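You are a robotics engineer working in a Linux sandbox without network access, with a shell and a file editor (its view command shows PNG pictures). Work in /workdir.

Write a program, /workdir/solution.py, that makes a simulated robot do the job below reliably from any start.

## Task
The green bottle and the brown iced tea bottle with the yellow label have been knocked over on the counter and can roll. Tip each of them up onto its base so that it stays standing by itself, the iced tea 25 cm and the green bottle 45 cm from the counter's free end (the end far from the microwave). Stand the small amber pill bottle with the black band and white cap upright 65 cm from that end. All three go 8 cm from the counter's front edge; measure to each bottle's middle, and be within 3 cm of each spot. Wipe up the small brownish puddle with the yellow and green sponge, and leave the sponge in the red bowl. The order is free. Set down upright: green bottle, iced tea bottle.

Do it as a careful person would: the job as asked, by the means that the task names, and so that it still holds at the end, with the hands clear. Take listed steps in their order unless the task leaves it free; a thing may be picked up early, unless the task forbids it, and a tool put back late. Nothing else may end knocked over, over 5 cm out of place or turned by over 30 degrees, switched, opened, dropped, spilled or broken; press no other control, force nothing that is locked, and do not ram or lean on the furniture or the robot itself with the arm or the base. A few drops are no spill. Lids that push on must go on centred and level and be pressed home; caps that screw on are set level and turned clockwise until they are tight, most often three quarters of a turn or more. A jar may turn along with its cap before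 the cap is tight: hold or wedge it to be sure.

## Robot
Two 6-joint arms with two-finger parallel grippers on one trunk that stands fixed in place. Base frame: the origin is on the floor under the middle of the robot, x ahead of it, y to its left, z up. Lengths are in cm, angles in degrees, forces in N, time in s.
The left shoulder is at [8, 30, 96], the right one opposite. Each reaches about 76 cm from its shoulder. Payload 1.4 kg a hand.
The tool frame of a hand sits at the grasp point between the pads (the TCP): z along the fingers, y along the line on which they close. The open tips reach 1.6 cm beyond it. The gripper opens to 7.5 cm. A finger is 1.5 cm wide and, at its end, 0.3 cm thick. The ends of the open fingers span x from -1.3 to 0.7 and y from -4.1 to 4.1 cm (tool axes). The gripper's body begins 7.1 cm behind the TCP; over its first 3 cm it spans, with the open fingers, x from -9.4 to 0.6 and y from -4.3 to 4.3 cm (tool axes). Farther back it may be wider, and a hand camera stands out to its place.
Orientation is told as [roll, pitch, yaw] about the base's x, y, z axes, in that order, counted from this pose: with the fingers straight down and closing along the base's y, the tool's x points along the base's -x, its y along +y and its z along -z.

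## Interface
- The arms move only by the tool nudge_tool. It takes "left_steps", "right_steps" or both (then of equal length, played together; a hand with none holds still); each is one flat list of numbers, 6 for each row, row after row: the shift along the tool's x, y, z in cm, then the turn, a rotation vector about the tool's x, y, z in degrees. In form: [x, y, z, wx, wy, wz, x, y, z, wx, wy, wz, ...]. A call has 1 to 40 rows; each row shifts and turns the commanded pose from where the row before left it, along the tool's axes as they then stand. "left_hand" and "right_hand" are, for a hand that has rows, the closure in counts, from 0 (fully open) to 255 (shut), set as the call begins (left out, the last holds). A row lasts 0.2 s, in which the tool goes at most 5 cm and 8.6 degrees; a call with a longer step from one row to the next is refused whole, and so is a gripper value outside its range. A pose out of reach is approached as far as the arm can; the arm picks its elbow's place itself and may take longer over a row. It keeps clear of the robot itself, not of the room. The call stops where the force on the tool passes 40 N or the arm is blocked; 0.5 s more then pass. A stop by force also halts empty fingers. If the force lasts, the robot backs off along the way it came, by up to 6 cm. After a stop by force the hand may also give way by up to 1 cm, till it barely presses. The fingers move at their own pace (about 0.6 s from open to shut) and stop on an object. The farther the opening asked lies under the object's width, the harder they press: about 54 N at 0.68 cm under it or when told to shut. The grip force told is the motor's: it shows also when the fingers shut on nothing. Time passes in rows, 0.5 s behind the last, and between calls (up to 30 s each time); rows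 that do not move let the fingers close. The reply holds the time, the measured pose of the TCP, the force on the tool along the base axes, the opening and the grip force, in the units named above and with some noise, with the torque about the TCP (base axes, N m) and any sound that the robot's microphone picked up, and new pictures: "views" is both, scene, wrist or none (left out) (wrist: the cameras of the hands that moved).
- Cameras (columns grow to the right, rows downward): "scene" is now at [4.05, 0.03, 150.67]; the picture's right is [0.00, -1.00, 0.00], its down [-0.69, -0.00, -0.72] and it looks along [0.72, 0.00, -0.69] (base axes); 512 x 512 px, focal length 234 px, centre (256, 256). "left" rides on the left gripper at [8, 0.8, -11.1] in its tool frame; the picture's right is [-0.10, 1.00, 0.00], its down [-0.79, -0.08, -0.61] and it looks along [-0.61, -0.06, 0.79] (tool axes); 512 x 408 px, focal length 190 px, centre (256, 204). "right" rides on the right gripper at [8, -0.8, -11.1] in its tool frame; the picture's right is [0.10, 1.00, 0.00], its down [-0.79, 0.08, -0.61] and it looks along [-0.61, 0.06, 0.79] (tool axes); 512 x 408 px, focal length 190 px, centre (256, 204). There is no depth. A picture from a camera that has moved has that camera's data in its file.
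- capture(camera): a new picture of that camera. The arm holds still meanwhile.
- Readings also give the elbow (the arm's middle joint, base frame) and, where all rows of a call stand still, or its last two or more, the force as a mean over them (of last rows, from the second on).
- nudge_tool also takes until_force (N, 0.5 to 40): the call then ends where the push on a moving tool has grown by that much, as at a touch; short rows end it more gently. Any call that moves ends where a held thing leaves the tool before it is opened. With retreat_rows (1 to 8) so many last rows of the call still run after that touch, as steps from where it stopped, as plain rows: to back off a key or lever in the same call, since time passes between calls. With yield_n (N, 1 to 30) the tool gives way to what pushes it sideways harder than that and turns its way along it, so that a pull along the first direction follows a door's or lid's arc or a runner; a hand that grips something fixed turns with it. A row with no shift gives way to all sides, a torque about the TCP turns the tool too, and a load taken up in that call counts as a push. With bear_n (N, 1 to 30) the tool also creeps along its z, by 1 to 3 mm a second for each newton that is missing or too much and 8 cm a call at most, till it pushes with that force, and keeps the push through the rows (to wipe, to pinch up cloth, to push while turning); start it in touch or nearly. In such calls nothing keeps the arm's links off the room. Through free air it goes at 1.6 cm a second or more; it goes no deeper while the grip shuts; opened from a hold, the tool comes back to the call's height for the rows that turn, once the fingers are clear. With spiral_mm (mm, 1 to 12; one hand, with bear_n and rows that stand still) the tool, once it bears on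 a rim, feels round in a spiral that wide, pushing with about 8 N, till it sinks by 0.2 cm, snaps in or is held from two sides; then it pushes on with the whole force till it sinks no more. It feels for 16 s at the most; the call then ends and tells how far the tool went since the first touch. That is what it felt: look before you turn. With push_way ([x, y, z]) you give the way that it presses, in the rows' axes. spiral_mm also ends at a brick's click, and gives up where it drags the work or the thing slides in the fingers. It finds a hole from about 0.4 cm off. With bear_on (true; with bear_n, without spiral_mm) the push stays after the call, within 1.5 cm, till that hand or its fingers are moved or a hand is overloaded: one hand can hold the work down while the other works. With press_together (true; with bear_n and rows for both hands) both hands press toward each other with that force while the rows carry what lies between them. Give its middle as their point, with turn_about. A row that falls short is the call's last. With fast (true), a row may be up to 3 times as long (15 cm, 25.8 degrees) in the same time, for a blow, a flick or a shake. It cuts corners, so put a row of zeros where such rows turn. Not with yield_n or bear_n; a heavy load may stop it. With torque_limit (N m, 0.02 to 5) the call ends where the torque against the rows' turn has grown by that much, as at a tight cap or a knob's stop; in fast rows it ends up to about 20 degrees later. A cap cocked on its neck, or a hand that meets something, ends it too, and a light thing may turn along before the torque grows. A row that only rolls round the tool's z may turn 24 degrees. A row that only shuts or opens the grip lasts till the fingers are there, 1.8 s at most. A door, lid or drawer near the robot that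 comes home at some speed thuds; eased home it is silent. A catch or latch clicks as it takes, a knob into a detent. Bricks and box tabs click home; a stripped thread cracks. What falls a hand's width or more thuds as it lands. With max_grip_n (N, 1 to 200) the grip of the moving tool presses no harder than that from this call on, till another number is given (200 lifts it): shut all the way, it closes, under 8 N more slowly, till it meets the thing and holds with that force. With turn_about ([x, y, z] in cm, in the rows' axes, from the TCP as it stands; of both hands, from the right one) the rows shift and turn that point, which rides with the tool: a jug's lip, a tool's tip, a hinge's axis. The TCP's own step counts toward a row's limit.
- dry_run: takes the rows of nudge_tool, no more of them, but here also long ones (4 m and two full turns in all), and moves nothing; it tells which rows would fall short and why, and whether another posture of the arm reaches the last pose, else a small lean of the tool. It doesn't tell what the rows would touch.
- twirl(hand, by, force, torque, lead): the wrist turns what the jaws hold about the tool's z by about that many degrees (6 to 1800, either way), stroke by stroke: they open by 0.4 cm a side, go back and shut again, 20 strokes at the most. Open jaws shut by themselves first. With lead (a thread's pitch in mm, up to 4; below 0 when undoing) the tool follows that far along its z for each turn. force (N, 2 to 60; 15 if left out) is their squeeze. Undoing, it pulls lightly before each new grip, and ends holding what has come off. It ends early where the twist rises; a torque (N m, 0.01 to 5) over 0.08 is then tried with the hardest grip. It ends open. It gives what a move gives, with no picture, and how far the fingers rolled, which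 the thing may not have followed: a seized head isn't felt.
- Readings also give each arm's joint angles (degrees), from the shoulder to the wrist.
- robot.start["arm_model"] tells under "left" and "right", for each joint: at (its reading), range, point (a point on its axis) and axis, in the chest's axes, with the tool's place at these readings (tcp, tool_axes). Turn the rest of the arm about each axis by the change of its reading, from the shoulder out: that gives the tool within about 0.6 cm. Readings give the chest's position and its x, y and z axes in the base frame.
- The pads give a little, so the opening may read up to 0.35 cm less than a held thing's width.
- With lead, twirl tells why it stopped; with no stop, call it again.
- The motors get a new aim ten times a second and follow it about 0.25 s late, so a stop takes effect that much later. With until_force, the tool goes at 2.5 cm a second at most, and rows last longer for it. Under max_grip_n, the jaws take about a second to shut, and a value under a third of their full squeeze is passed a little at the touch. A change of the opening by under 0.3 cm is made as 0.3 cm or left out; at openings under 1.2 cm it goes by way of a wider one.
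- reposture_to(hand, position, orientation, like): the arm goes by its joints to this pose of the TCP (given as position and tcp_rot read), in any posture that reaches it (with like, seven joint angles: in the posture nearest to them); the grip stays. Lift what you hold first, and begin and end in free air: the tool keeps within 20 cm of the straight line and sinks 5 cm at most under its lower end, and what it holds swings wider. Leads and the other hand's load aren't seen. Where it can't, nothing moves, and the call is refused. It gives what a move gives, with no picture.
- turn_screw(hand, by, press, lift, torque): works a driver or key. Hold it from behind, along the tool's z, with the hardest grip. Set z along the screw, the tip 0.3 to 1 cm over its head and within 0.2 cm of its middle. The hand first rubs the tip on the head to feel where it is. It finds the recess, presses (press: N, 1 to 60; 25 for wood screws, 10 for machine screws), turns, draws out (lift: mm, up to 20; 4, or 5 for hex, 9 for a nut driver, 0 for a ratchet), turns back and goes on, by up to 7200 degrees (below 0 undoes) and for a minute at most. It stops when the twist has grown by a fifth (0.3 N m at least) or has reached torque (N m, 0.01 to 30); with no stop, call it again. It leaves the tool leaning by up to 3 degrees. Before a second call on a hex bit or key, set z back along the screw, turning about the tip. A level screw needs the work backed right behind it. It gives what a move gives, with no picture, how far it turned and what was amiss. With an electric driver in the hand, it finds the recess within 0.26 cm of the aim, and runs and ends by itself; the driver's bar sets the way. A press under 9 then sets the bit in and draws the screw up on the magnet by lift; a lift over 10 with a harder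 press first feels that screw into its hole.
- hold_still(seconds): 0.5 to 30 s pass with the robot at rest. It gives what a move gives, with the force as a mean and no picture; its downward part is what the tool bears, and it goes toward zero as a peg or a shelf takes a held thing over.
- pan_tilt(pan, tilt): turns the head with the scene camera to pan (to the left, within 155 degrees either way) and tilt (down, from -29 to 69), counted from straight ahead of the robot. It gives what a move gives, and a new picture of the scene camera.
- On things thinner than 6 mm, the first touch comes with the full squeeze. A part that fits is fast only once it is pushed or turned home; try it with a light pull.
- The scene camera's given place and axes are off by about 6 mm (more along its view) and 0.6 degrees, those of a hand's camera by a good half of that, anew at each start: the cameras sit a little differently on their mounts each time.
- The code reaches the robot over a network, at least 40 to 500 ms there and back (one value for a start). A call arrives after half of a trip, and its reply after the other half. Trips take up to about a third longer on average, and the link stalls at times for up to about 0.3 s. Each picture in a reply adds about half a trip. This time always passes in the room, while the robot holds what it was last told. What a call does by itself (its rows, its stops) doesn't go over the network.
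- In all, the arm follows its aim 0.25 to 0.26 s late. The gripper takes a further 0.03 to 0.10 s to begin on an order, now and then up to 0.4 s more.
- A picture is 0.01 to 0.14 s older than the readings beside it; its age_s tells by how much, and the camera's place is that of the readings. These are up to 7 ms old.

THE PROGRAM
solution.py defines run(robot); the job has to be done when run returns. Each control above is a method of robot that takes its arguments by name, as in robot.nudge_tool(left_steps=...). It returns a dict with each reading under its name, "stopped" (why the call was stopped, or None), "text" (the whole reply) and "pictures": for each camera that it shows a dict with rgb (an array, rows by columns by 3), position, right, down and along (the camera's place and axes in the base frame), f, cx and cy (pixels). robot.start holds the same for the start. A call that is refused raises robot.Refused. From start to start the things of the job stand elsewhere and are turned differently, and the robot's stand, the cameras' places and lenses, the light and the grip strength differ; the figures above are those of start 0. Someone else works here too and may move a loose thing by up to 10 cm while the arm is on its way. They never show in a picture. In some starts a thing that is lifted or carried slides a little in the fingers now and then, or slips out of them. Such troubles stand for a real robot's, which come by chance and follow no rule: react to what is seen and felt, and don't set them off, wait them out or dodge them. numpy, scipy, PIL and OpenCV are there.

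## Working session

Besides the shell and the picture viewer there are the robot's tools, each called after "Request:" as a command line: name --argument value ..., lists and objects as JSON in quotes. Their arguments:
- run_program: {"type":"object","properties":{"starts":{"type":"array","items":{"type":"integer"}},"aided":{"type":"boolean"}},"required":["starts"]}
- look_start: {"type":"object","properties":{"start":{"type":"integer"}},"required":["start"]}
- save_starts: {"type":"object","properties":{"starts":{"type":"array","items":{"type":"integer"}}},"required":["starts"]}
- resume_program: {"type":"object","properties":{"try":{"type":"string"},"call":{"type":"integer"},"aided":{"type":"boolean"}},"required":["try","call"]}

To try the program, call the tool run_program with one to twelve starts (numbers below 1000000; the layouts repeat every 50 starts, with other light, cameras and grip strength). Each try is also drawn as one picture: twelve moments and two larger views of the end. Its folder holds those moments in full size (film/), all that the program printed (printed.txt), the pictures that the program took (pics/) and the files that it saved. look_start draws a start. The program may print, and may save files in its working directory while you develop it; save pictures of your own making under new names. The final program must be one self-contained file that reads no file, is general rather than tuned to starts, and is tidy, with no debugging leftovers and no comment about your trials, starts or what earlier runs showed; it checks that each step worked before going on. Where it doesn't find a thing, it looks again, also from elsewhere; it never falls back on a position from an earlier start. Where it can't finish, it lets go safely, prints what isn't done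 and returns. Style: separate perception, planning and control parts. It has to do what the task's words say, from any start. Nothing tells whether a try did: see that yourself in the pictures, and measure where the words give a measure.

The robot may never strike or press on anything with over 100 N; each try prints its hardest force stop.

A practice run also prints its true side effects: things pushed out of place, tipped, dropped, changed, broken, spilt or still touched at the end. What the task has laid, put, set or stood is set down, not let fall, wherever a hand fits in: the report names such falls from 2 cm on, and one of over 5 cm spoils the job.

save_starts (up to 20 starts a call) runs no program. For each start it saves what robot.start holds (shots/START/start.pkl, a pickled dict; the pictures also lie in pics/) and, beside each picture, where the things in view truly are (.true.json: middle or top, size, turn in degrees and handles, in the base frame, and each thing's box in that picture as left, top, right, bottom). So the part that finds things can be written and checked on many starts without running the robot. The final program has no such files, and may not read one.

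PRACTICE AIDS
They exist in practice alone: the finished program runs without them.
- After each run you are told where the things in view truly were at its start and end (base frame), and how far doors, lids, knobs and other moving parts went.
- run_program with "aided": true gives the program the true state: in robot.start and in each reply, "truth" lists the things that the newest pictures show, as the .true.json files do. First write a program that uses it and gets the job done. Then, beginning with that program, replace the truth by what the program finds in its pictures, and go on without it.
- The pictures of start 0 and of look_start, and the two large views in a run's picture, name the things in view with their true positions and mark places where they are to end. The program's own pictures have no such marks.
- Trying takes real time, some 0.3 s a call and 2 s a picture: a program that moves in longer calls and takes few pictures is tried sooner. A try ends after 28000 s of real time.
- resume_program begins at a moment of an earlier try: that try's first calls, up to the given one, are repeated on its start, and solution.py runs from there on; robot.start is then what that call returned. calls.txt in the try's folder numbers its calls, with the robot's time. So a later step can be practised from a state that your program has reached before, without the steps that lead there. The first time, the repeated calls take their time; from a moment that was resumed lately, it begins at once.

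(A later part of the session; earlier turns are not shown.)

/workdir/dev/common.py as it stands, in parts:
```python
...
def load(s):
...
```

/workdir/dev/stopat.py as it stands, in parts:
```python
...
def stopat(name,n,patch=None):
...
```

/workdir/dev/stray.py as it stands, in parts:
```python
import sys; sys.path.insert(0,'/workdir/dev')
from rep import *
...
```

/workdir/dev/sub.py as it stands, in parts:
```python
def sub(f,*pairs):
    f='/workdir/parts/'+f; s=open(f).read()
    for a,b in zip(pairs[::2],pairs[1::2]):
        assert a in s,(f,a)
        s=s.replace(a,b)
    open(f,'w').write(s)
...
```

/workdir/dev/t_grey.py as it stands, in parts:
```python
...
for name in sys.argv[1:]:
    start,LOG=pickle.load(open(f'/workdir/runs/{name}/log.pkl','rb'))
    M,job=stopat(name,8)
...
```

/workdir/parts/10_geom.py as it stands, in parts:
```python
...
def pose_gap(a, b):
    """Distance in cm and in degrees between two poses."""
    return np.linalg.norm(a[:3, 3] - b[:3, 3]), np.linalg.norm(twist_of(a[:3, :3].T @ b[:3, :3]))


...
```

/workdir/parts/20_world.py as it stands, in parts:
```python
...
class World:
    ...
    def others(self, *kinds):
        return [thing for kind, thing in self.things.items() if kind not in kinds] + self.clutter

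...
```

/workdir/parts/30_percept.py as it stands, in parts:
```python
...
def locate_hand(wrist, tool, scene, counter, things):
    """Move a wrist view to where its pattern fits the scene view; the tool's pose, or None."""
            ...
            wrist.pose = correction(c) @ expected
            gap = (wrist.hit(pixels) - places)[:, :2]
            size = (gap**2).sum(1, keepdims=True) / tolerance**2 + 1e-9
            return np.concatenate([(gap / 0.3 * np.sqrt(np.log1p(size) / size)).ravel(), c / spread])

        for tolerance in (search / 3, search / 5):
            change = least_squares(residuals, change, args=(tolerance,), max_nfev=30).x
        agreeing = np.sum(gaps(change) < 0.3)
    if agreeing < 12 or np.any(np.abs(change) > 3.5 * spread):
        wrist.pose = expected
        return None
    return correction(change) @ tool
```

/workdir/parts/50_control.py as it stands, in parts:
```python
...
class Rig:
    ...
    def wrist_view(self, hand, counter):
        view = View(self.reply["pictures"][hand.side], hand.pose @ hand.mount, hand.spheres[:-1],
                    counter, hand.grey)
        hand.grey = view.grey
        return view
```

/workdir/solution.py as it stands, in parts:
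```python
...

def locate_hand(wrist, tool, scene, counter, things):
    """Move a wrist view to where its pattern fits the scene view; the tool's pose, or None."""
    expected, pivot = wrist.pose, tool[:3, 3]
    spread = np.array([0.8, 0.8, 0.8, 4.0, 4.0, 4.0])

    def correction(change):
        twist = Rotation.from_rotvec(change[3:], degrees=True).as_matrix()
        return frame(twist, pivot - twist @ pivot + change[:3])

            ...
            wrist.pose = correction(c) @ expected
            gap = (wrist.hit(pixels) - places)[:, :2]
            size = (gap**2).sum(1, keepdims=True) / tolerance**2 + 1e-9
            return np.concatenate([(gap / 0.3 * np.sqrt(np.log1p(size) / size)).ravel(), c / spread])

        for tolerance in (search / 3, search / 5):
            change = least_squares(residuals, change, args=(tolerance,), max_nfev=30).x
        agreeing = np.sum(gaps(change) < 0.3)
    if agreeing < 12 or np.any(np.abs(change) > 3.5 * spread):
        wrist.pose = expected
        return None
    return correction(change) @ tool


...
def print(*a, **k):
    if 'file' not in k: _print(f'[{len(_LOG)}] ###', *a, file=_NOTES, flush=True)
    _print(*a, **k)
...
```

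```bash
cd /workdir; cat parts/50_control* parts/60_job*; cat dev/spy.py dev/only_sponge.py
```

```text
# ======================================================================================
# Control
# ======================================================================================

STILL = np.zeros((1, 6))
SLOW, LADEN, BRISK = 1.2, 1.5, 2.5    # paces, in cm a row


class Hand:
    """One arm: follows tool paths and gives its newest readings."""

    def __init__(self, rig, side):
        self.rig, self.side, self.arm = rig, side, Arm(side)
        self.mount = self.grey = self.load = self.likeness = None

    def reading(self, name):
        return self.rig.reply[f"{self.side}_{name}"]

    @property
    def read_pose(self):
        return frame(turn("xyz", self.reading("tcp_rot")) @ FINGERS_DOWN, self.reading("position"))

    @property
    def pose(self):
        return self.arm.corrected(self.read_pose, self.read_pose, 1)

    @property
    def joints(self):
        return np.delete(self.reading("joint angles"), 2)

    @property
    def width(self):
        return self.reading("grip_width")

    @property
    def spheres(self):
        return [placed(self.pose, group) for group in self.arm.hand_spheres(self.width)]

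    @property
    def held(self):
        return [self.load.moved(self.pose)] if self.load else []

    def holds(self, kind):
        least = 2.0 if kind is SPONGE else kind.width - 1.0
        return least < self.width < kind.width + 0.8

    def nudge(self, rows, **options):
        steps = [float(value) for value in np.ravel(rows)]
        self.rig.reply = self.rig.robot.nudge_tool(**{f"{self.side}_steps": steps}, **options)
        if self.load and not self.holds(self.load.kind):
            raise Trouble(f"the {self.load.kind.name} has slipped from the fingers")
        if self.rig.reply["stopped"]:
            raise Trouble(f"the {self.side} arm was stopped: {self.rig.reply['stopped']}")
        return self.rig.reply

    def run(self, path, pace, **options):
        """Go along poses as the arm reads them, at about `pace` cm a row."""
        rows = paced_rows(path, pace)
        for first in range(0, len(rows), 40):
            if "out of reach" in self.nudge(rows[first:first + 40], **options)["text"]:
                return

    def calibrate(self):
        """Find the camera's pose on the hand, whose open fingers must be before the wall."""
        picture = self.nudge(STILL, views="wrist")["pictures"][self.side]
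        self.mount = find_mount(picture, np.linalg.inv(self.read_pose) @ camera_pose(picture))

    def follow(self, joints):
        self.run(self.arm.forward(joints)[0], LADEN if self.load else BRISK)
        if joint_distance(self.joints, joints[-1]) > 12:
            raise Trouble(f"the {self.side} arm did not arrive")

    def move(self, target, **options):
        """Go straight from where the hand is toward a pose; gives the path."""
        path = self.arm.as_read(line(self.pose, target))
        self.run(path, SLOW, **options)
        return path

    def settle(self, target, tolerance=0.25):
        """Go straight to a pose and take out what the soft joints leave over.
        If something holds the hand back, the extra push is taken off again."""
        paths = []
        while len(paths) < 4 and not close(self.pose, target, tolerance, 6 * tolerance):
            paths.append(self.move(target))
        if not close(self.pose, target, tolerance + 0.7, 8):
            for path in paths[:0:-1]:
                self.run(path[::-1], SLOW)
            raise Trouble(f"the {self.side} hand did not arrive")

    def rise(self, height):
        """Go straight up, however much the arm sags or was bearing down."""
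        goal = self.pose[2, 3] + height
        for _ in range(8):
            if self.pose[2, 3] > goal - 0.7:
                return
            self.move(shifted(self.pose, (goal - self.pose[2, 3]) * UP))
        raise Trouble(f"the {self.side} hand does not come up")

    def bearing_down(self, force):
        return {"bear_n": force, "push_way": [float(v) for v in -self.pose[2, :3]]}

    def touch_down(self, force):
        """Lower the hand till what it holds rests on something."""
        for _ in range(4):
            height = self.pose[2, 3]
            self.nudge(STILL.repeat(6, 0), **self.bearing_down(force))
            if height - self.pose[2, 3] < 0.3:
                return

    def grip(self, opening, force=200, **options):
        closure = int(round(255 * (1 - min(opening / FULL_OPENING, 1))))
        self.nudge(STILL.repeat(5, 0), max_grip_n=force, **{f"{self.side}_hand": closure}, **options)


def paced_rows(path, pace):
    """Evenly paced steps along a dense path that start and end gently."""
    def steps(poses):
        step = np.linalg.inv(poses[:-1]) @ poses[1:]
        return np.hstack([step[:, :3, 3], twist_of(step[:, :3, :3])])

    fine = steps(path)
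    size = np.maximum(np.linalg.norm(fine[:, :3], axis=1), np.linalg.norm(fine[:, 3:], axis=1) / 2.4)
    along = np.concatenate([[0], np.cumsum(size + 1e-6)])
    count = int(along[-1] / pace) + (3 if along[-1] > pace else 1)
    speed = np.minimum(1, np.minimum(np.arange(count) + 1, count - np.arange(count)) / 3)
    marks = np.interp(np.concatenate([[0], np.cumsum(speed)]) / speed.sum() * along[-1],
                      along, np.arange(len(path)))
    index = np.minimum(marks.astype(int), len(fine) - 1)
    part = fine[index] * (marks - index)[:, None]
    return steps(path[index] @ frame(spin(part[:, 3:]), part[:, :3]))


class Rig:
    """The robot, with its two hands and three cameras."""

    def __init__(self, robot):
        self.robot, self.reply, self.pan = robot, robot.start, None
        self.hands = {side: Hand(self, side) for side in SIDES}

    def turn_head(self, pan, tilt):
        self.reply, self.pan = self.robot.pan_tilt(pan=float(pan), tilt=float(tilt)), pan

    def scene_view(self, counter=None):
        picture = self.reply["pictures"]["scene"]
        parts = [group for hand in self.hands.values()
                 for group in hand.spheres + hand.arm.link_spheres(hand.joints)]
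        return View(picture, camera_pose(picture), parts, counter)

    def wrist_view(self, hand, counter):
        view = View(self.reply["pictures"][hand.side], hand.pose @ hand.mount, hand.spheres[:-1],
                    counter, hand.grey)
        hand.grey = view.grey
        return view

# ======================================================================================
# The job
# ======================================================================================

GRIP_FORCE = {TEA: 45, GREEN: 40, PILLS: 30, SPONGE: 12}
HEAD_TILT = 45.0
LOOKOUT = np.array([0.0, -5.0, 55.0, 80.0, 90.0, -60.0])
FACING_WALL = np.array([-15.0, -25.0, 90.0, 50.0, 90.0, 0.0])
CLOSE_BY = 3.3      # over a grasp, where the fingertips are about to pass the thing
WIPING_LAG = 2.0    # by so much the soft arm trails when it drags the sponge
MOST_MOVES = 16
FAILED_FITS = (ValueError, IndexError, cv2.error)    # what a useless picture may raise


class Job:
    """Looks, handles one thing, takes the arms away and looks again, until nothing is left."""

    def __init__(self, robot):
        self.rig = Rig(robot)
        self.hands = self.rig.hands
        self.arms = [hand.arm for hand in self.hands.values()]
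        self.troubles = (Trouble, robot.Refused, *FAILED_FITS)
        self.world, self.pan, self.puddle_seen = None, None, False

    # ---- looking ---------------------------------------------------------------------------

    def face_counter(self):
        """Turn the head so that it sees the counter's corner and the stretch in use."""
        for _ in range(2):
            for turned in (0, -15, 15, -35, 35):
                self.rig.turn_head((self.pan or 0) + turned, HEAD_TILT)
                counter = find_counter(self.rig.scene_view())
                if counter:
                    break
            else:
                raise Trouble("the counter's edges are not in sight")
            if self.pan is not None:
                return counter
            self.pan = bearing(counter.point(40, 55))

    def survey(self):
        """Find everything anew; what is missing is sought from other points of view."""
        counter = self.face_counter()
        world = self.world = World(self.rig.scene_view(counter), counter, {}, [])
        note("counter", counter.pose[:3, 3], self.pan)
        for view in self.points_of_view():
            world.things = find_things(view, counter, world.things)
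            if view is world.view:
                world.clutter = find_clutter(view, counter, world.others())
            if world.puddle is None:
                world.puddle = find_puddle(view, counter, world.others())
            self.puddle_seen |= world.puddle is not None
            shot(view, world.others())
            note("puddle", None if world.puddle is None else (len(world.puddle) / 9, *counter.local(world.puddle.mean(0))))
            if len(world.things) == len(KINDS) and self.puddle_seen:
                return

    def points_of_view(self):
        """The scene view; then views with the head turned; then each hand's from above."""
        yield self.world.view
        pan = self.rig.pan
        for turned in (-30, 30):
            self.rig.turn_head(pan + turned, HEAD_TILT)
            view = self.rig.scene_view(self.world.counter)
            self.rig.turn_head(pan, HEAD_TILT)
            yield view
        for hand in self.hands.values():
            self.travel(hand, LOOKOUT)
            view, _ = self.look(hand)
            self.travel(hand, PARKED)
            yield view

    def locate(self, hand):
        """The newest wrist view, which also tells where the hand really is."""
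        world = self.world
        wrist = self.rig.wrist_view(hand, world.counter)
        tool = locate_hand(wrist, hand.pose, world.view, world.counter, world.others() + hand.held)
        note("look", hand.side, hand.joints, None if tool is None else pose_gap(tool, hand.pose))
        if tool is not None:
            hand.arm.learn(hand.joints, tool)
        wrist.pose = hand.pose @ hand.mount
        return wrist

    def locate_at_start(self):
        """The first wrist views look steeply at the marble, and show how far off the readings are."""
        newest, self.rig.reply = self.rig.reply, self.rig.robot.start
        try:
            for hand in self.hands.values():
                self.locate(hand)
                hand.grey = None    # the light is another one close to the things
        finally:
            self.rig.reply = newest

    def look(self, hand):
        """A new wrist view and a new scene view."""
        hand.nudge(STILL, views="both")
        return self.locate(hand), self.rig.scene_view(self.world.counter)

    def update(self, hand, watched=None):
        """Place the load, a watched thing, and whatever else is seen to have been moved."""
        wrist, scene = self.look(hand)
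        if hand.load:
            hand.load = hand.likeness.follow(wrist, hand.pose, hand.load)
        for kind, thing in self.world.things.items():
            others = self.world.others(kind) + hand.held
            if kind is watched:
                thing = find_again([wrist, scene], thing, others)
            elif not self.world.sponge_in_bowl and is_gone(scene, thing, others):
                thing = find_again([scene, wrist], thing, others)
            if thing is None:
                raise Trouble(f"the {kind.name} is no longer where it was")
            if thing is not self.world.things[kind]: note("  moved", kind.name, thing.middle - self.world.things[kind].middle, angle_between(thing.axis, self.world.things[kind].axis))
            self.world.things[kind] = thing
        shot(wrist, self.world.others() + hand.held)
        shot(scene, self.world.others() + hand.held)

    # ---- handling --------------------------------------------------------------------------

    def travel(self, hand, joints):
        space = Space(hand.arm, self.world.counter, self.world.others(), (), hand.width, hand.load)
        hand.follow(space.route(hand.joints, joints))

    def aim(self, hand, kind, grasp, target):
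        """Look at a thing from near by, and fit the grasp to what is seen.
        If a standing bottle only seems a little off, it is the hand that is."""
        expected = self.world.things[kind]
        self.update(hand, kind)
        offset = self.world.things[kind].middle - expected.middle
        if expected.tall and np.linalg.norm(offset) < 2:
            hand.arm.learn(hand.joints, shifted(hand.pose, -offset))
            self.world.things[kind] = expected
        grasp = best_grasp([hand.arm], self.world, self.world.things[kind], target, grasp)
        if grasp is None:
            raise Trouble(f"the {hand.side} hand cannot take the {kind.name} where it is now")
        note("aim", grasp.score, grasp.tool[:3, 3], grasp.tool[:3, 2])
        return grasp

    def reach(self, hand, kind, grasp, target):
        """Bring the open fingers round a thing; the grasp that they are then in."""
        for _ in range(5):
            tall = self.world.things[kind].tall
            self.travel(hand, hand.arm.joints(hover(grasp.tool, tall)))
            grasp = self.aim(hand, kind, grasp, target)
            if tall != self.world.things[kind].tall or not close(hand.pose, hover(grasp.tool, tall), 3, 8):
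                continue
            hand.settle(hover(grasp.tool, tall), 0.3 if tall else 0.6)
            if not tall:
                hand.settle(shifted(grasp.tool, CLOSE_BY * UP), 0.4 if kind is SPONGE else 0.25)
            if kind is SPONGE and (hand.pose @ hand.mount)[2, 3] > COUNTER_TOP + 6:
                grasp = self.aim(hand, kind, grasp, target)
                if not close(hand.pose, shifted(grasp.tool, CLOSE_BY * UP), 2, 8):
                    continue
                hand.settle(shifted(grasp.tool, CLOSE_BY * UP), 0.2)
            hand.move(grasp.tool)
            hand.settle(grasp.tool, 0.3)
            return grasp
        raise Trouble(f"the {hand.side} hand does not come to rest over the {kind.name}")

    def take(self, hand, kind, grasp, target):
        """Grip a thing so that it can go to its target, and lift it."""
        note("grasp", kind.name, hand.side, grasp.score, grasp.tool[:3, 3], grasp.tool[:3, 2])
        grasp = self.reach(hand, kind, grasp, target)
        hand.grip(0, GRIP_FORCE[kind], views="wrist")
        note("gripped", hand.width, hand.pose[:3, 3] - grasp.tool[:3, 3])
        if not hand.holds(kind) or hand.width < SPONGE.height - 0.15:
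            raise Trouble(f"the fingers have missed the {kind.name}")
        del self.world.things[kind]
        miss = (np.linalg.inv(hand.pose) @ grasp.tool)[:3, 3]
        hand.load = gripped = Thing(kind, shifted(grasp.grip, miss * [1, 0, 1]))
        hand.likeness = Likeness(self.rig.wrist_view(hand, self.world.counter), *hand.held)
        hidden_by_counter = (hand.pose @ hand.mount)[2, 3] < COUNTER_TOP + 0.5
        hand.rise(LIFT)
        if hidden_by_counter:
            hand.likeness = Likeness(self.look(hand)[0], *hand.held)
            return
        self.update(hand)
        if not hand.likeness.recognised or not close(hand.load.pose, gripped.pose, 1.5, 12):
            raise Trouble(f"the {kind.name} has slid in the fingers")

    def carry(self, hand, target):
        """Bring the load just over a target, given as a function; the tool's poses there."""
        like = None
        for _ in range(6):
            site = target()
            tools, score = site.best(hand.arm, self.world, hand.load.pose, like)
            if not np.isfinite(score):
                raise Trouble(f"the {hand.load.kind.name} cannot get to its place in this grip")
            note("carry", score, tools[0][:3, 3], tools[0][:3, 2])
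            if like is not None and close(hand.pose, site.above(tools[0]), 3, 10):
                hand.settle(site.above(tools[0]), 0.4)
                return site, tools
            like = tools[0]
            self.travel(hand, hand.arm.joints(site.above(like)))
            self.update(hand, site.bowl and BOWL)
        raise Trouble(f"the {hand.load.kind.name} does not come to rest over its place")

    def put(self, hand, target):
        """Set the load down, let go, and draw the hand back."""
        for _ in range(3):
            site, (tool,) = self.carry(hand, target)
            if site.bowl:
                hand.settle(tool, 0.4)
                break
            hand.move(shifted(tool, 0.5 * UP))
            hand.settle(shifted(tool, (hand.pose - tool)[2, 3] * UP), 0.4)
            hand.touch_down(4)
            note("down", hand.pose[:3, 3] - tool[:3, 3], hand.width)
            if site.tall:
                self.update(hand)
            if not site.tall or angle_between(hand.held[0].axis, UP) < 7:
                break
            hand.rise(LIFT)
        (thing,), hand.load = hand.held, None
        self.world.things[thing.kind] = thing
        hand.grip(site.opening)
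        away = site.above(hand.pose) if site.bowl else hover(hand.pose, thing.tall)
        if site.opening < FULL_OPENING:
            hand.settle(shifted(hand.pose, 0.3 * (away - hand.pose)[:3, 3]), 0.7)
            hand.grip(FULL_OPENING)
        hand.settle(away, 1.0)

    def wipe(self, hand):
        """The sponge is only ever pulled: pushed, the slanting fingers would dig in."""
        _, tools = self.carry(hand, lambda: across_puddle(self.world))
        for ends in tools.reshape(-1, 2, 4, 4):
            near, far = sorted(ends, key=lambda tool: tool[:3, 3] @ tool[:3, 2])
            hand.settle(shifted(far, 1.5 * UP), 0.6)
            hand.touch_down(3)
            note("down", hand.pose[:3, 3] - far[:3, 3], hand.width)
            stroke = near[:3, 3] - far[:3, 3]
            hand.move(shifted(hand.pose, stroke + WIPING_LAG * unit(stroke)), **hand.bearing_down(3))
            note("wiped", hand.pose[:3, 3] - near[:3, 3], hand.width, np.linalg.norm(stroke), hand.reading("wrist_force"))
            hand.rise(LIFT)

    def topple(self, hand, grasp, target):
        """Lay a sponge that stands on its edge flat, by a push of the open fingers round it."""
        tool = self.reach(hand, SPONGE, grasp, target).tool
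        hand.move(shifted(tool, 6.5 * toppling_way(self.world)))
        hand.settle(hover(hand.pose, False), 1.0)

    def handle(self, hand, kind, grasp, detour):
        """Bring a thing to its target or to a stopover. After wiping, the sponge is laid aside,
        so that the counter can be checked and the sponge be gripped anew for the bowl."""
        world = self.world
        target = detour or target_of(self.arms, world, kind)
        if world.things[kind].on_edge:
            return self.topple(hand, grasp, target)
        self.take(hand, kind, grasp, target)
        if not detour and kind is SPONGE and world.puddle is not None:
            self.wipe(hand)
            detour = stopover(self.arms, world, hand.held[0], into_bowl(self.arms, world))
        self.put(hand, lambda: detour or target_of(self.arms, world, kind))

    # ---- when something has gone wrong -------------------------------------------------------

    def set_aside(self, hand):
        """Put the load on a free place, standing if that can be done."""
        thing = hand.held[0]
        for upright in (True, False) if thing.kind in BOTTLES else (True,):
            site, _ = free_places(self.world, thing, upright)
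            if np.isfinite(site.best(hand.arm, self.world, hand.load.pose)[1]):
                return self.put(hand, lambda: site)
        raise Trouble(f"there is no free place for the {thing.kind.name}")

    def let_go(self, hand):
        """Open the hand where it is, with any load lowered first, and back off."""
        if hand.load and hand.holds(hand.load.kind):
            hand.touch_down(4)
        for thing in hand.held:
            self.world.clutter += [cylinder(thing.middle, 12, thing.kind.width),
                                   cylinder(thing.middle, 3, thing.kind.height * thing.tall + 1)]
        hand.load = None
        hand.grip(FULL_OPENING)
        hand.settle(way_out(hand.arm, self.world, hand.pose), 1.0)

    def clear_away(self, hand):
        """Get a hand empty and parked, by the gentlest way that works."""
        for attempt in range(4):
            try:
                if attempt == 0 and hand.load and hand.holds(hand.load.kind) and hand.likeness.recognised:
                    self.set_aside(hand)
                elif joint_distance(hand.joints, PARKED) > 10:
                    self.let_go(hand)
                return self.travel(hand, PARKED)
            except self.troubles as trouble:
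                print(f"While clearing away: {trouble}")

    # ---- the whole ---------------------------------------------------------------------------

    def work(self):
        for hand in self.hands.values():
            hand.follow(joint_line(hand.joints, FACING_WALL))
            hand.calibrate()
            hand.follow(joint_line(hand.joints, PARKED))
        self.survey()
        self.locate_at_start()
        failed = {kind: [] for kind in KINDS}
        for _ in range(MOST_MOVES):
            move = next_move(self.arms, self.world, failed)
            if move is None:
                return
            kind, grasp, detour = move
            hand = self.hands[grasp.arm.side]
            try:
                self.handle(hand, kind, grasp, detour)
                self.travel(hand, PARKED)
            except self.troubles as trouble:
                print(f"Starting over with the {kind.name}: {trouble}")
                failed[kind].append(grasp)
                self.clear_away(hand)
            self.survey()

    def report(self):
        undone = list(open_tasks(self.world).values()) if self.world else ["the whole job"]
        if self.world and not self.puddle_seen:
            undone.append("no puddle was found, so none was wiped up")
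        print("Not done: " + "; ".join(undone) if undone else "The job is done.")


def run(robot):
    job = Job(robot)
    try:
        job.work()
    except job.troubles as trouble:
        print(f"Stopping: {trouble}")
        for hand in job.hands.values() if job.world else ():
            job.clear_away(hand)
    job.report()


# ---- development only ----
import pickle, traceback, time as _time
np.set_printoptions(precision=2, suppress=True, linewidth=200)
_LOG, _N = [], [0]
_NOTES = None
def note(*a):
    print(f"[{len(_LOG)}]", *[("%.2f" % x if isinstance(x, (float, np.floating)) else np.round(x, 2) if isinstance(x, tuple) else x) for x in a], file=_NOTES, flush=True)
def shot(view, things):
    im = np.clip(view.rgb * 80, 0, 255); im[..., 2] += 50 * (1 - view.free); im = np.clip(im, 0, 255).astype('u1')
    for t in things:
        for c, p in t.kind.parts:
            o = view.outline(transform(t.pose, p))
            cv2.polylines(im, [(np.clip(o, -3000, 3000) * 16).astype('i4')], True, (255, 0, 255), 1, cv2.LINE_AA, 4)
    cv2.imwrite('fit_%03d_%d.png' % (len(_LOG), _N[0]), im[..., ::-1]); _N[0] += 1
class _Spy:
    def __init__(self, robot):
        self._r, self.start, self.Refused = robot, robot.start, robot.Refused
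        self._t = open('calls_full.txt', 'w')
    def __getattr__(self, name):
        def call(**k):
            r = getattr(self._r, name)(**k)
            _LOG.append((name, k, r))
            s = 'left' if 'left_steps' in k else 'right'
            self._t.write(f"[{len(_LOG)}] {name} {({a: (len(b) // 6 if 'steps' in a else b) for a, b in k.items()})} t={r.get('time')} p={r.get(s + '_position')} F={r.get(s + '_wrist_force')} w={r.get(s + '_grip_width')} g={r.get(s + '_grip_force')} stop={r.get('stopped')} | {r['text'][:r['text'].find('time')][:300]!r}\n"); self._t.flush()
            if r.get('stopped') or 'sound' in r: note('  reply:', r.get('stopped'), r.get('sound'))
            return r
        return call
_run = run
_print = print
def print(*a, **k):
    if 'file' not in k: _print(f'[{len(_LOG)}] ###', *a, file=_NOTES, flush=True)
    _print(*a, **k)
def run(robot):
    global _NOTES
    _NOTES = open('notes.txt', 'w')
    try:
        _run(_Spy(robot))
    except Exception:
        traceback.print_exc(file=__import__('sys').stdout)
    finally:
        pickle.dump((robot.start, _LOG), open('log.pkl', 'wb'))
_open_tasks = open_tasks
def open_tasks(world):
    return {k: v for k, v in _open_tasks(world).items() if k is SPONGE}
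```

```bash
cd /workdir; ls runs | grep 019; cat dev/stopat.py dev/w284.py dev/n.sh; head -40 runs/019*284*/notes.txt
```

```text
019_start105
019_start119
019_start121
019_start122
019_start132
019_start137
019_start141
019_start142
019_start145
019_start147
019_start149
019_start284
"""stopat(run, n): replays a run with its own program up to call n; gives (module, job)."""
import sys,pickle,os,types,numpy as np
class Stop(BaseException): pass
def stopat(name,n,patch=None):
    d=f'/workdir/runs/{name}'
    full=open(d+'/solution.py').read(); src=full[:full.index('# ---- development only')]
    M=types.ModuleType('m'); sys.modules['m']=M; M.note=M.shot=lambda *a:None; exec(src,M.__dict__)
    start,LOG=pickle.load(open(d+'/log.pkl','rb'))
    class R:
        Refused=KeyError; n=0
        def __getattr__(s,k):
            def f(**a):
                if s.n==n: raise Stop
                s.n+=1; assert LOG[s.n-1][0]==k
                return LOG[s.n-1][2]
            return f
    r=R(); r.start=start; job=M.Job(r); M.robot=r
    if patch: patch(M,job)
    try: job.work()
    except Stop: pass
    return M,job
import sys,pickle,numpy as np
sys.path.insert(0,'/workdir')
import solution as M
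M.note=M.shot=lambda *a:None
np.set_printoptions(precision=2,suppress=True,linewidth=200)
cp,th,cl,pud,err=pickle.load(open('/tmp/w284.pkl','rb'))
K={k.name:k for k in M.KINDS}
w=M.World(None,M.Counter(cp),{K[n]:M.Thing(K[n],p) for n,p in th.items()},[M.cylinder(p[:3,3],t[0][3],t[0][1]) for p,t in cl],pud)
arms=[M.Arm(s) for s in M.SIDES]
for a,e in zip(arms,err): a.error=e
#!/bin/bash
# dev/n.sh run from to
f=/workdir/runs/$1/notes.txt; [ -f $f ] || f=/workdir/runs/$1/printed.txt
grep -v "sponge share\|found None\|\] counter\|puddle None" $f | awk -v a=${2:-0} -v b=${3:-9999} '{n=substr($1,2)+0; if($1!~/^\[/) n=l; l=n; if(n>=a&&n<=b) print}' | sed 's/  */ /g; s/\[ /[/g; s/ bottle//' | cut -c1-150
[2] mount [-0.71  0.42  0.6 ]
[5] mount [-0.03  0.16 -0.06]
[8] counter [ 33.29 -60.66  92.5 ] -4.51
[8] found green bottle 0.87 [21.59 46.89  2.7 ] [-1.   -0.02  0.  ]
[8] found red bowl 0.86 [43.57 69.5   2.95] [0. 0. 1.]
[8] found sponge 0.86 [12.16 81.    1.55] [0. 0. 1.]
[8] found pill bottle 0.80 [25.27 75.52  6.2 ] [0. 0. 1.]
[8] found iced tea bottle 0.78 [10.82 27.88  3.3 ] [-1.   -0.01  0.  ]
[8] sponge share 0.00
[8] sponge share 0.00
[8] puddle [59.22 25.46 90.89  0.  ]
[8] look left [-0.3  4.8 87.4 87.6 89.7 -0.3] [0.95 1.41]
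[8] look right [-36.2   1.2  90.6  85.   90.5 -36.1] [1.46 6.14]
[8] grasp green bottle right 1.99 [ 56.33 -13.93  94.87] [ 0.57  0.01 -0.82]
[10] look right [ 19.8  28.5  62.5  50.2 103.3  18.5] None
[10] again green bottle [ 0.82 -0.16]
[10]   moved green bottle [-0.06  3.41  0.79] 0.07
[10] aim 1.99 [ 56.27 -10.52  95.66] [ 0.57  0.01 -0.82]
[12] look right [ 23.9  34.   54.7  54.5 105.8  21.2] None
[12] again green bottle [ 0.93 -0.05]
[12]   moved green bottle [-0.26 -0.02  0.35] 0.90
[12] aim 1.99 [ 56.   -10.53  96.01] [ 0.57  0.02 -0.82]
[19] gripped 5.24 [ 0.03 -0.3   0.12]
[21] look right [ 23.1  34.   63.3  46.8 105.4  20. ] None
[21] in hand 1194 [ 0.06 -0.06  0.    0.    0.  ] 0.75 0.80
[21] carry 1.00 [ 41.81 -15.88  98.97] [ 0.61 -0.55 -0.57]
[24] look right [ 44.4  16.1  99.9  55.3 140.3 -94.4] None
[24] in hand 1194 [-0.12 -0.06 -0.3  -1.05  0.3 ] 0.41 0.42
[24] carry 1.00 [ 41.81 -15.88  98.97] [ 0.61 -0.55 -0.57]
[28] down [ 0.34  0.11 -0.34] 5.24
[29] look right [ 44.8  17.4 106.2  46.5 144.4 -93.9] None
[29] in hand 1194 [ 0.06 -0.18  0.   -1.05  0.  ] 0.18 0.39
[33] counter [ 33.28 -60.67  92.5 ] -4.51
[33] found green bottle 0.95 [10.84 44.12  7.65] [0. 0. 1.]
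[33] found red bowl 0.86 [43.6  69.52  2.95] [0. 0. 1.]
[33] found sponge 0.86 [12.16 81.01  1.55] [0. 0. 1.]
[33] found pill bottle 0.80 [25.28 75.53  6.2 ] [0. 0. 1.]
[33] found iced tea bottle 0.77 [10.83 27.88  3.3 ] [-1.   -0.01  0.  ]
[33] sponge share 0.00
[33] sponge share 0.00
```

```bash
cd /workdir; export OMP_NUM_THREADS=1; cat > dev/t284d.py <<'E'
import sys; sys.path.insert(0,'/workdir/dev')
from stopat import *
np.set_printoptions(precision=2,suppress=True,linewidth=200)
def patch(M,job):
    src=open('/workdir/runs/019_start284/solution.py').read()
    a=src.index('def locate_hand'); b=src.index('# =====',a)
    s=src[a:b].replace("    if agreeing < 12","    print('n',len(pixels),'agree',agreeing,'change',change)\n    if agreeing < 12")
    exec(s,M.__dict__)
M,job=stopat('019_start284',30,patch)
for a in job.arms: print(a.error.T)
E
python3 dev/t284d.py; grep look runs/018_start284/notes.txt | head
```

```text
n 69 agree 69 change [ 0.93 -0.18  0.06 -0.36  0.13  1.36]
n 22 agree 22 change [ 0.76  1.14 -0.49  3.15  4.51  2.73]
n 97 agree 96 change [ 0.99 -2.83 -1.67 -3.81  0.79 -1.78]
n 86 agree 85 change [ 1.05 -3.01 -1.62 -3.93  0.69 -1.55]
n 35 agree 35 change [ 0.98 -2.81 -1.57 -4.06  1.26 -1.53]
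n 72 agree 72 change [ 3.37 -1.38 -0.37 -0.99  3.51  0.54]
n 71 agree 69 change [ 3.45 -1.2  -0.12 -1.29  3.61  0.64]
[[-0.18  0.07  0.68  0.18  0.06 -0.68]
 [ 0.45 -0.11  0.04 -0.45 -0.1  -0.04]]
[[-0.05  2.8   1.35 -1.66  2.24 -1.37]
 [-0.04  0.69 -0.25 -0.36  0.59  0.24]]
[8] look left [-0.3  4.8 87.4 87.6 89.7 -0.3] [0.94 1.42]
[8] look right [-36.2   1.2  90.6  85.   90.5 -36.1] [1.47 6.19]
[10] look right [ 19.6  28.8  62.5  50.3 103.2  18.6] None
[12] look right [ 23.8  33.3  54.9  54.7 105.6  20.9] None
[19] look right [ 23.2  34.8  61.1  48.6 105.2  19.6] [2.8  4.04]
[22] look right [  45.7   10.   105.    49.2  141.5 -100.4] [3.07 1.  ]
[27] look right [ 50.1  11.4 115.9  39.7 146.8 -93.8] [0.3 0.3]
[33] look right [-3.1  5.  85.2 57.3 88.7 -0.8] [0.95 0.89]
[41] look right [-4.1  9.6 91.  53.1 87.2 -2.6] [0.4  0.38]
[44] look right [-41.    3.1 119.   39.6  30.3 109.5] [2.55 2.37]
```

```bash
cd /workdir; export OMP_NUM_THREADS=1; cat dev/t_loc.py; for r in runs/017* runs/018* runs/019*; do echo -n "$(basename $r) "; for s in left right; do grep "look $s" $r/notes.txt | head -3 | sed 's/\] *\[/]|[/; s/\] None/]|None/' | awk -F'|' '{printf "%s ", $NF}' | sed 's/  */ /g'; echo -n " // "; done; echo; done
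```

```text
import sys,pickle,glob,os,types,numpy as np
from stopat import stopat
np.set_printoptions(precision=1,suppress=True,linewidth=200)
def patch(M,job):
    src=open('/workdir/parts/30_percept.py').read(); src=src[src.index('def locate_hand'):]
    src=src.replace("    if agreeing < 12","    STAT.append((agreeing,len(pixels),np.linalg.svd(places[gaps(change)<0.3]-places[gaps(change)<0.3].mean(0))[1][:2]/np.sqrt(agreeing) if agreeing>3 else None,change))\n    if agreeing < 12")
    M.STAT=[]; exec(src,M.__dict__)
for name in sys.argv[1:]:
    M,job=stopat(name,10,patch)
    print(name[4:],' | '.join(f'{a}/{n} {s} {np.linalg.norm(c[3:]):.1f}' for a,n,s,c in M.STAT),flush=True)
017_start237 [0.53 1.61] [0.1 0.49] [0.52 1.57]  // [0.68 3.05] [0.11 0.2 ] [0.56 2.5 ]  // 
017_start238 [0.62 1.24] [0.17 0.29] [0.26 0.29]  // [0.56 1.56] [0.15 0.43] [0.43 2.47]  // 
017_start240 [1.06 3.06] [0.28 0.64] [0.63 0.75]  // [1.02 2.52] [0.24 0.16] [1.05 1.19]  // 
017_start242 [0.48 2.05] [0.25 0.2 ] [0.32 0.64]  // [1.57 3.19] [0.2 0.46] [0.56 1.43]  // 
017_start243 [0.63 1.32] [0.12 0.21] [0.31 0.46]  // [0.41 2.1 ] [0.14 0.24] [0.31 1.84]  // 
017_start244 [1.66 3.87] [0.2 0.36] [0.82 2.44]  // [0.98 3.4 ] [0.27 0.25] [0.57 1.25]  // 
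017_start245 [1.99 4.6 ] [0.21 0.45] [0.83 0.53]  // [1. 2.83] [0.22 0.51] [1.35 1.63]  // 
017_start246 [0.77 4.55] [0.32 0.55] [0.62 0.6 ]  // [0.81 5.87] [0.13 0.3 ] [0.75 2.84]  // 
017_start247 None None None  // [1.62 3.94] [0.2 0.17] [1.54 1.44]  // 
017_start248 [0.92 1.11] [0.34 0.14] [0.48 0.92]  // [1.14 2.04] [0.18 0.48] [1.03 2.46]  // 
017_start249 [1.09 3.12] [0.47 0.99] [0.49 0.34]  // [1. 5.59] [0.11 0.21] [0.71 2.56]  // 
017_start278 [2.03 4.37] [0.23 0.24] [1.64 3.97]  // [1.16 6.22] [0.27 0.35] [1.76 2.68]  // 
018_start247 [1.18 6.49] [1.86 1.56] [0.26 0.33]  // None [1.62 3.94] [0.25 0.3 ]  // 
018_start255 [0.37 3.91] [1.1 2.17] [0.31 0.35]  // [0.78 2. ] [0.73 1.38] [0.22 0.4 ]  // 
018_start275 [1.06 2.23] [0.56 2.12] [0.13 0.23]  // [0.15 1.73] [0.77 1.67] [0.13 0.38]  // 
018_start280 [1.12 2.63] [0.68 0.51] [0.13 0.08]  // [1.7 4.18] [0.52 1.56] [0.08 0.17]  // 
018_start283 [0.54 3.07] [0.64 1.42] [0.29 0.3 ]  // [2.08 7.25] [3.07 3.51] [0.24 0.4 ]  // 
018_start284 [0.94 1.42] [1.21 1.01] [0.25 0.55]  // [1.47 6.19] None None  // 
018_start287 [0.65 2.34] [1.27 0.93] [0.38 0.27]  // None [1.3 2.55] [0.18 0.35]  // 
018_start289 [1.18 5.71] [2.18 1.47] [0.35 0.53]  // [0.59 3.41] [0.5 0.46] [0.13 0.37]  // 
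018_start291 [0.36 2.59] [0.62 1.49] [0.24 0.31]  // None [0.68 0.9 ] [0.16 0.25]  // 
018_start292 [0.81 2.66] [0.88 0.77] [0.21 0.34]  // [2.02 4.64] [1.92 2.54] [0.24 0.51]  // 
018_start297 [0.59 5.56] [2.72 1.74] [0.29 0.25]  // None [1.11 4.34] [0.3 0.22]  // 
018_start299 [0.85 5.73] [1.01 1.14] [0.39 0.34]  // None [1.25 5.4 ] [0.14 0.42]  // 
019_start105 [0.97 3.82] [1.47 1.96] [0.34 0.41]  // [0.97 2.09] [0.88 1.11] [0.13 0.41]  // 
019_start119 [0.61 4.1 ] [1.28 0.27] [0.29 0.57]  // [1.93 6.52] [2.59 4.86] [0.59 0.79]  // 
019_start121 [0.86 4.3 ] [1.97 3.11] [0.24 0.34]  // [0.39 4.22] [0.9 1.99] [0.12 0.19]  // 
019_start122 [1.21 3.83] [1.23 1.25] [0.3 0.33]  // [0.5 1.17] [1.13 1.72] [0.21 0.56]  // 
019_start132 [0.81 2.76] [0.26 0.87] [0.31 0.31]  // [0.45 2.12] [0.21 0.38] [0.13 0.28]  // 
019_start137 [0.55 2.7 ] [0.75 0.92] [0.38 0.53]  // None [0.99 2.48] [0.24 0.34]  // 
019_start141 [0.95 2.34] [0.22 1.56] [0.47 0.21]  // None [1.18 0.82] [0.35 0.33]  // 
019_start142 [0.92 2.55] [0.56 1.31] [0.41 0.04]  // [1.65 4.88] [1.19 2.97] [0.16 0.36]  // 
019_start145 [0.54 3.8 ] [1.64 1.65] [0.11 0.2 ]  // [0.22 2.62] [0.56 2.29] [0.21 0.49]  // 
019_start147 [1.78 5.82] [2.73 1.29] [0.27 0.22]  // None [1.98 3.71] [0.1 0.11]  // 
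019_start149 [1.88 4.74] [2.43 0.99] [0.42 0.41]  // None [1.5 5.34] [0.25 0.23]  // 
019_start284 [0.95 1.41] [1.25 0.92] [0.36 0.78]  // [1.46 6.14] None None  // 
```

```bash
cd /workdir; export OMP_NUM_THREADS=1; cat > dev/t_start.py <<'E'
import sys; sys.path.insert(0,'/workdir/dev')
from stopat import *
np.set_printoptions(precision=1,suppress=True,linewidth=200)
def patch(M,job):
    src=open('/workdir/parts/30_percept.py').read(); src=src[src.index('def locate_hand'):]
    src=src.replace("3.5 * spread","(3 + agreeing / 15) * spread"); exec(src,M.__dict__)
for name in sys.argv[1:]:
    start,LOG=pickle.load(open(f'/workdir/runs/{name}/log.pkl','rb'))
    n0=[i for i,(k,a,r) in enumerate(LOG) if a.get('views')=='both'][0]
    n0=max(i for i,(k,a,r) in enumerate(LOG[:n0]) if k=='pan_tilt')+1
    M,job=stopat(name,n0,patch); w=job.world
    for s,h in job.hands.items():
        i=[i for i,(k,a,r) in enumerate(LOG) if a.get('views')=='both' and s+'_steps' in a][0]
        job.rig.reply=LOG[i][2]; full=h.arm.error.copy(); out=[]
        if not full.any(): continue
        for f in ([0,0],[1,1],[1,0],[.7,0],[1,.5]):
            h.arm.error=full*f; h.grey=None
            v=job.rig.wrist_view(h,w.counter)
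            t=M.locate_hand(v,h.pose,w.view,w.counter,w.others())
            out.append((np.nan,np.nan) if t is None else M.pose_gap(t,h.pose))
        print(name,s[0],*np.round(np.ravel(out),2),flush=True)
E
(python3 dev/t_start.py $(ls runs | grep ^018) > /tmp/a.txt &  python3 dev/t_start.py $(ls runs | grep ^019) > /tmp/b.txt; wait); cat /tmp/a.txt /tmp/b.txt > /tmp/c.txt; python3 -c "
import numpy as np
a=np.array([[float(x) for x in l.split()[2:]] for l in open('/tmp/c.txt')]); print(np.isnan(a).sum(0)); print(np.nanmean(a,0).round(2)); print(np.nanmax(a,0))"; grep nan /tmp/c.txt
```

```text
[5 5 0 0 0 0 1 1 0 0]
[1.26 3.08 1.34 1.73 1.41 1.73 1.35 1.71 1.31 1.73]
[2.74 7.32 3.44 4.86 3.24 4.83 2.74 4.87 3.05 4.85]
018_start247 l nan nan 1.85 1.57 2.14 1.56 2.14 1.77 1.93 1.57
018_start289 l nan nan 2.18 1.49 2.76 1.55 nan nan 2.42 1.5
018_start297 l nan nan 2.72 1.73 2.42 1.73 2.42 1.83 2.56 1.73
019_start119 l nan nan 1.29 0.3 1.45 0.31 1.45 1.05 1.34 0.31
019_start147 l nan nan 2.73 1.28 3.24 1.25 2.58 2.18 2.88 1.27
```

```bash
cd /workdir; cat dev/t_grips.py; grep -h "_hand': [1-9]" runs/*/calls_full.txt | grep -o "'max_grip_n': [0-9.]*, '[a-z]*_hand': [0-9]*" | sed 's/left\|right//' | sort | uniq -c | sort -rn | head -20; for r in runs/019*; do echo $(basename $r) $(grep "'max_grip_n': 12" $r/calls_full.txt | grep -o "w=[0-9.]* g=[0-9.]*" | tr -d 'wg=' | tr ' \n' '/ '); done
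```

```text
import glob,re,collections,numpy as np
rows=[]
for d in sorted(glob.glob('/workdir/runs/0*')):
    try: L=open(d+'/calls_full.txt').read().split('\n')
    except: continue
    for i,l in enumerate(L):
        m=re.search(r"'max_grip_n': (\d+\.?\d*), '(left|right)_hand': (\d+)",l)
        if m and float(m[1])<25 and int(m[3])>40:
            t=lambda l:float(re.search(r't=([\d.]+)',l)[1])
            w,g=re.search(r'w=([\d.]+) g=([\d.]+)',l).groups()
            w2=re.search(r'w=([\d.]+) g=([\d.]+)',L[min(i+4,len(L)-2)]).groups()
            rows.append((d.split('/')[-1],float(m[1]),int(m[3]),float(w),float(g),float(w2[0]),float(w2[1]),round(t(l)-t(L[i-1]),1)))
by=collections.defaultdict(list)
for r in rows: by[r[1:3]].append(r)
for k,v in by.items():
    a=np.array([r[3:] for r in v]); print(k,len(v),v[0][0],v[-1][0],'pcts w',np.percentile(a[:,0],[5,15,50,85,95]),'g',np.percentile(a[:,1],[5,50,95]),'later',np.percentile(a[:,3],[5,50,95]),'dt',np.percentile(a[:,4],[5,50,95]))
print([r for r in rows if r[3]<3.0])
    198 'max_grip_n': 12, '_hand': 255
     99 'max_grip_n': 40, '_hand': 255
     97 'max_grip_n': 45, '_hand': 255
     83 'max_grip_n': 30, '_hand': 255
     81 'max_grip_n': 200, '_hand': 31
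019_start105 2.48/8.6 2.53/7.3
019_start119 4.11/7.6 3.43/7.2
019_start121 2.43/10.6 3.48/8.3 4.01/6.8
019_start122 4.0/7.8 1.51/4.3 3.39/7.0
019_start132 3.65/8.0 3.56/7.1
019_start137 4.22/7.2 3.72/6.9
019_start141 3.76/6.8 3.8/7.1
019_start142 4.03/8.4 4.09/7.2
019_start145 3.81/7.2 3.94/7.5
019_start147 4.16/7.5 3.2/8.1
019_start149 3.97/7.8 2.9/7.8 3.28/7.4
019_start284 2.58/9.5
```

```bash
cd /workdir/dev; export OMP_NUM_THREADS=1; cat sub.py; cat > /tmp/e.py <<'E'
import sys; sys.path.insert(0,'/workdir/dev')
from sub import *
sub('../parts/30_percept.py',"np.any(np.abs(change) > 3.5 * spread)","np.any(np.abs(change) > (3 + agreeing / 15) * spread)")
E
sed -n 1,5p x4.py
```

```text
def sub(f,*pairs):
    f='/workdir/parts/'+f; s=open(f).read()
    for a,b in zip(pairs[::2],pairs[1::2]):
        assert a in s,(f,a)
        s=s.replace(a,b)
    open(f,'w').write(s)
def cut(f,a,b,new):
    f='/workdir/parts/'+f; s=open(f).read(); i=s.index(a); j=s.index(b,i) if b else len(s)
    open(f,'w').write(s[:i]+new+s[j:])

def _run(robot):
    rig = Rig(robot)
    for hand in rig.hands.values():
        hand.follow(joint_line(hand.joints, np.array([-15.0, -25.0, 90.0, 50.0, 90.0, 0.0])))
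```

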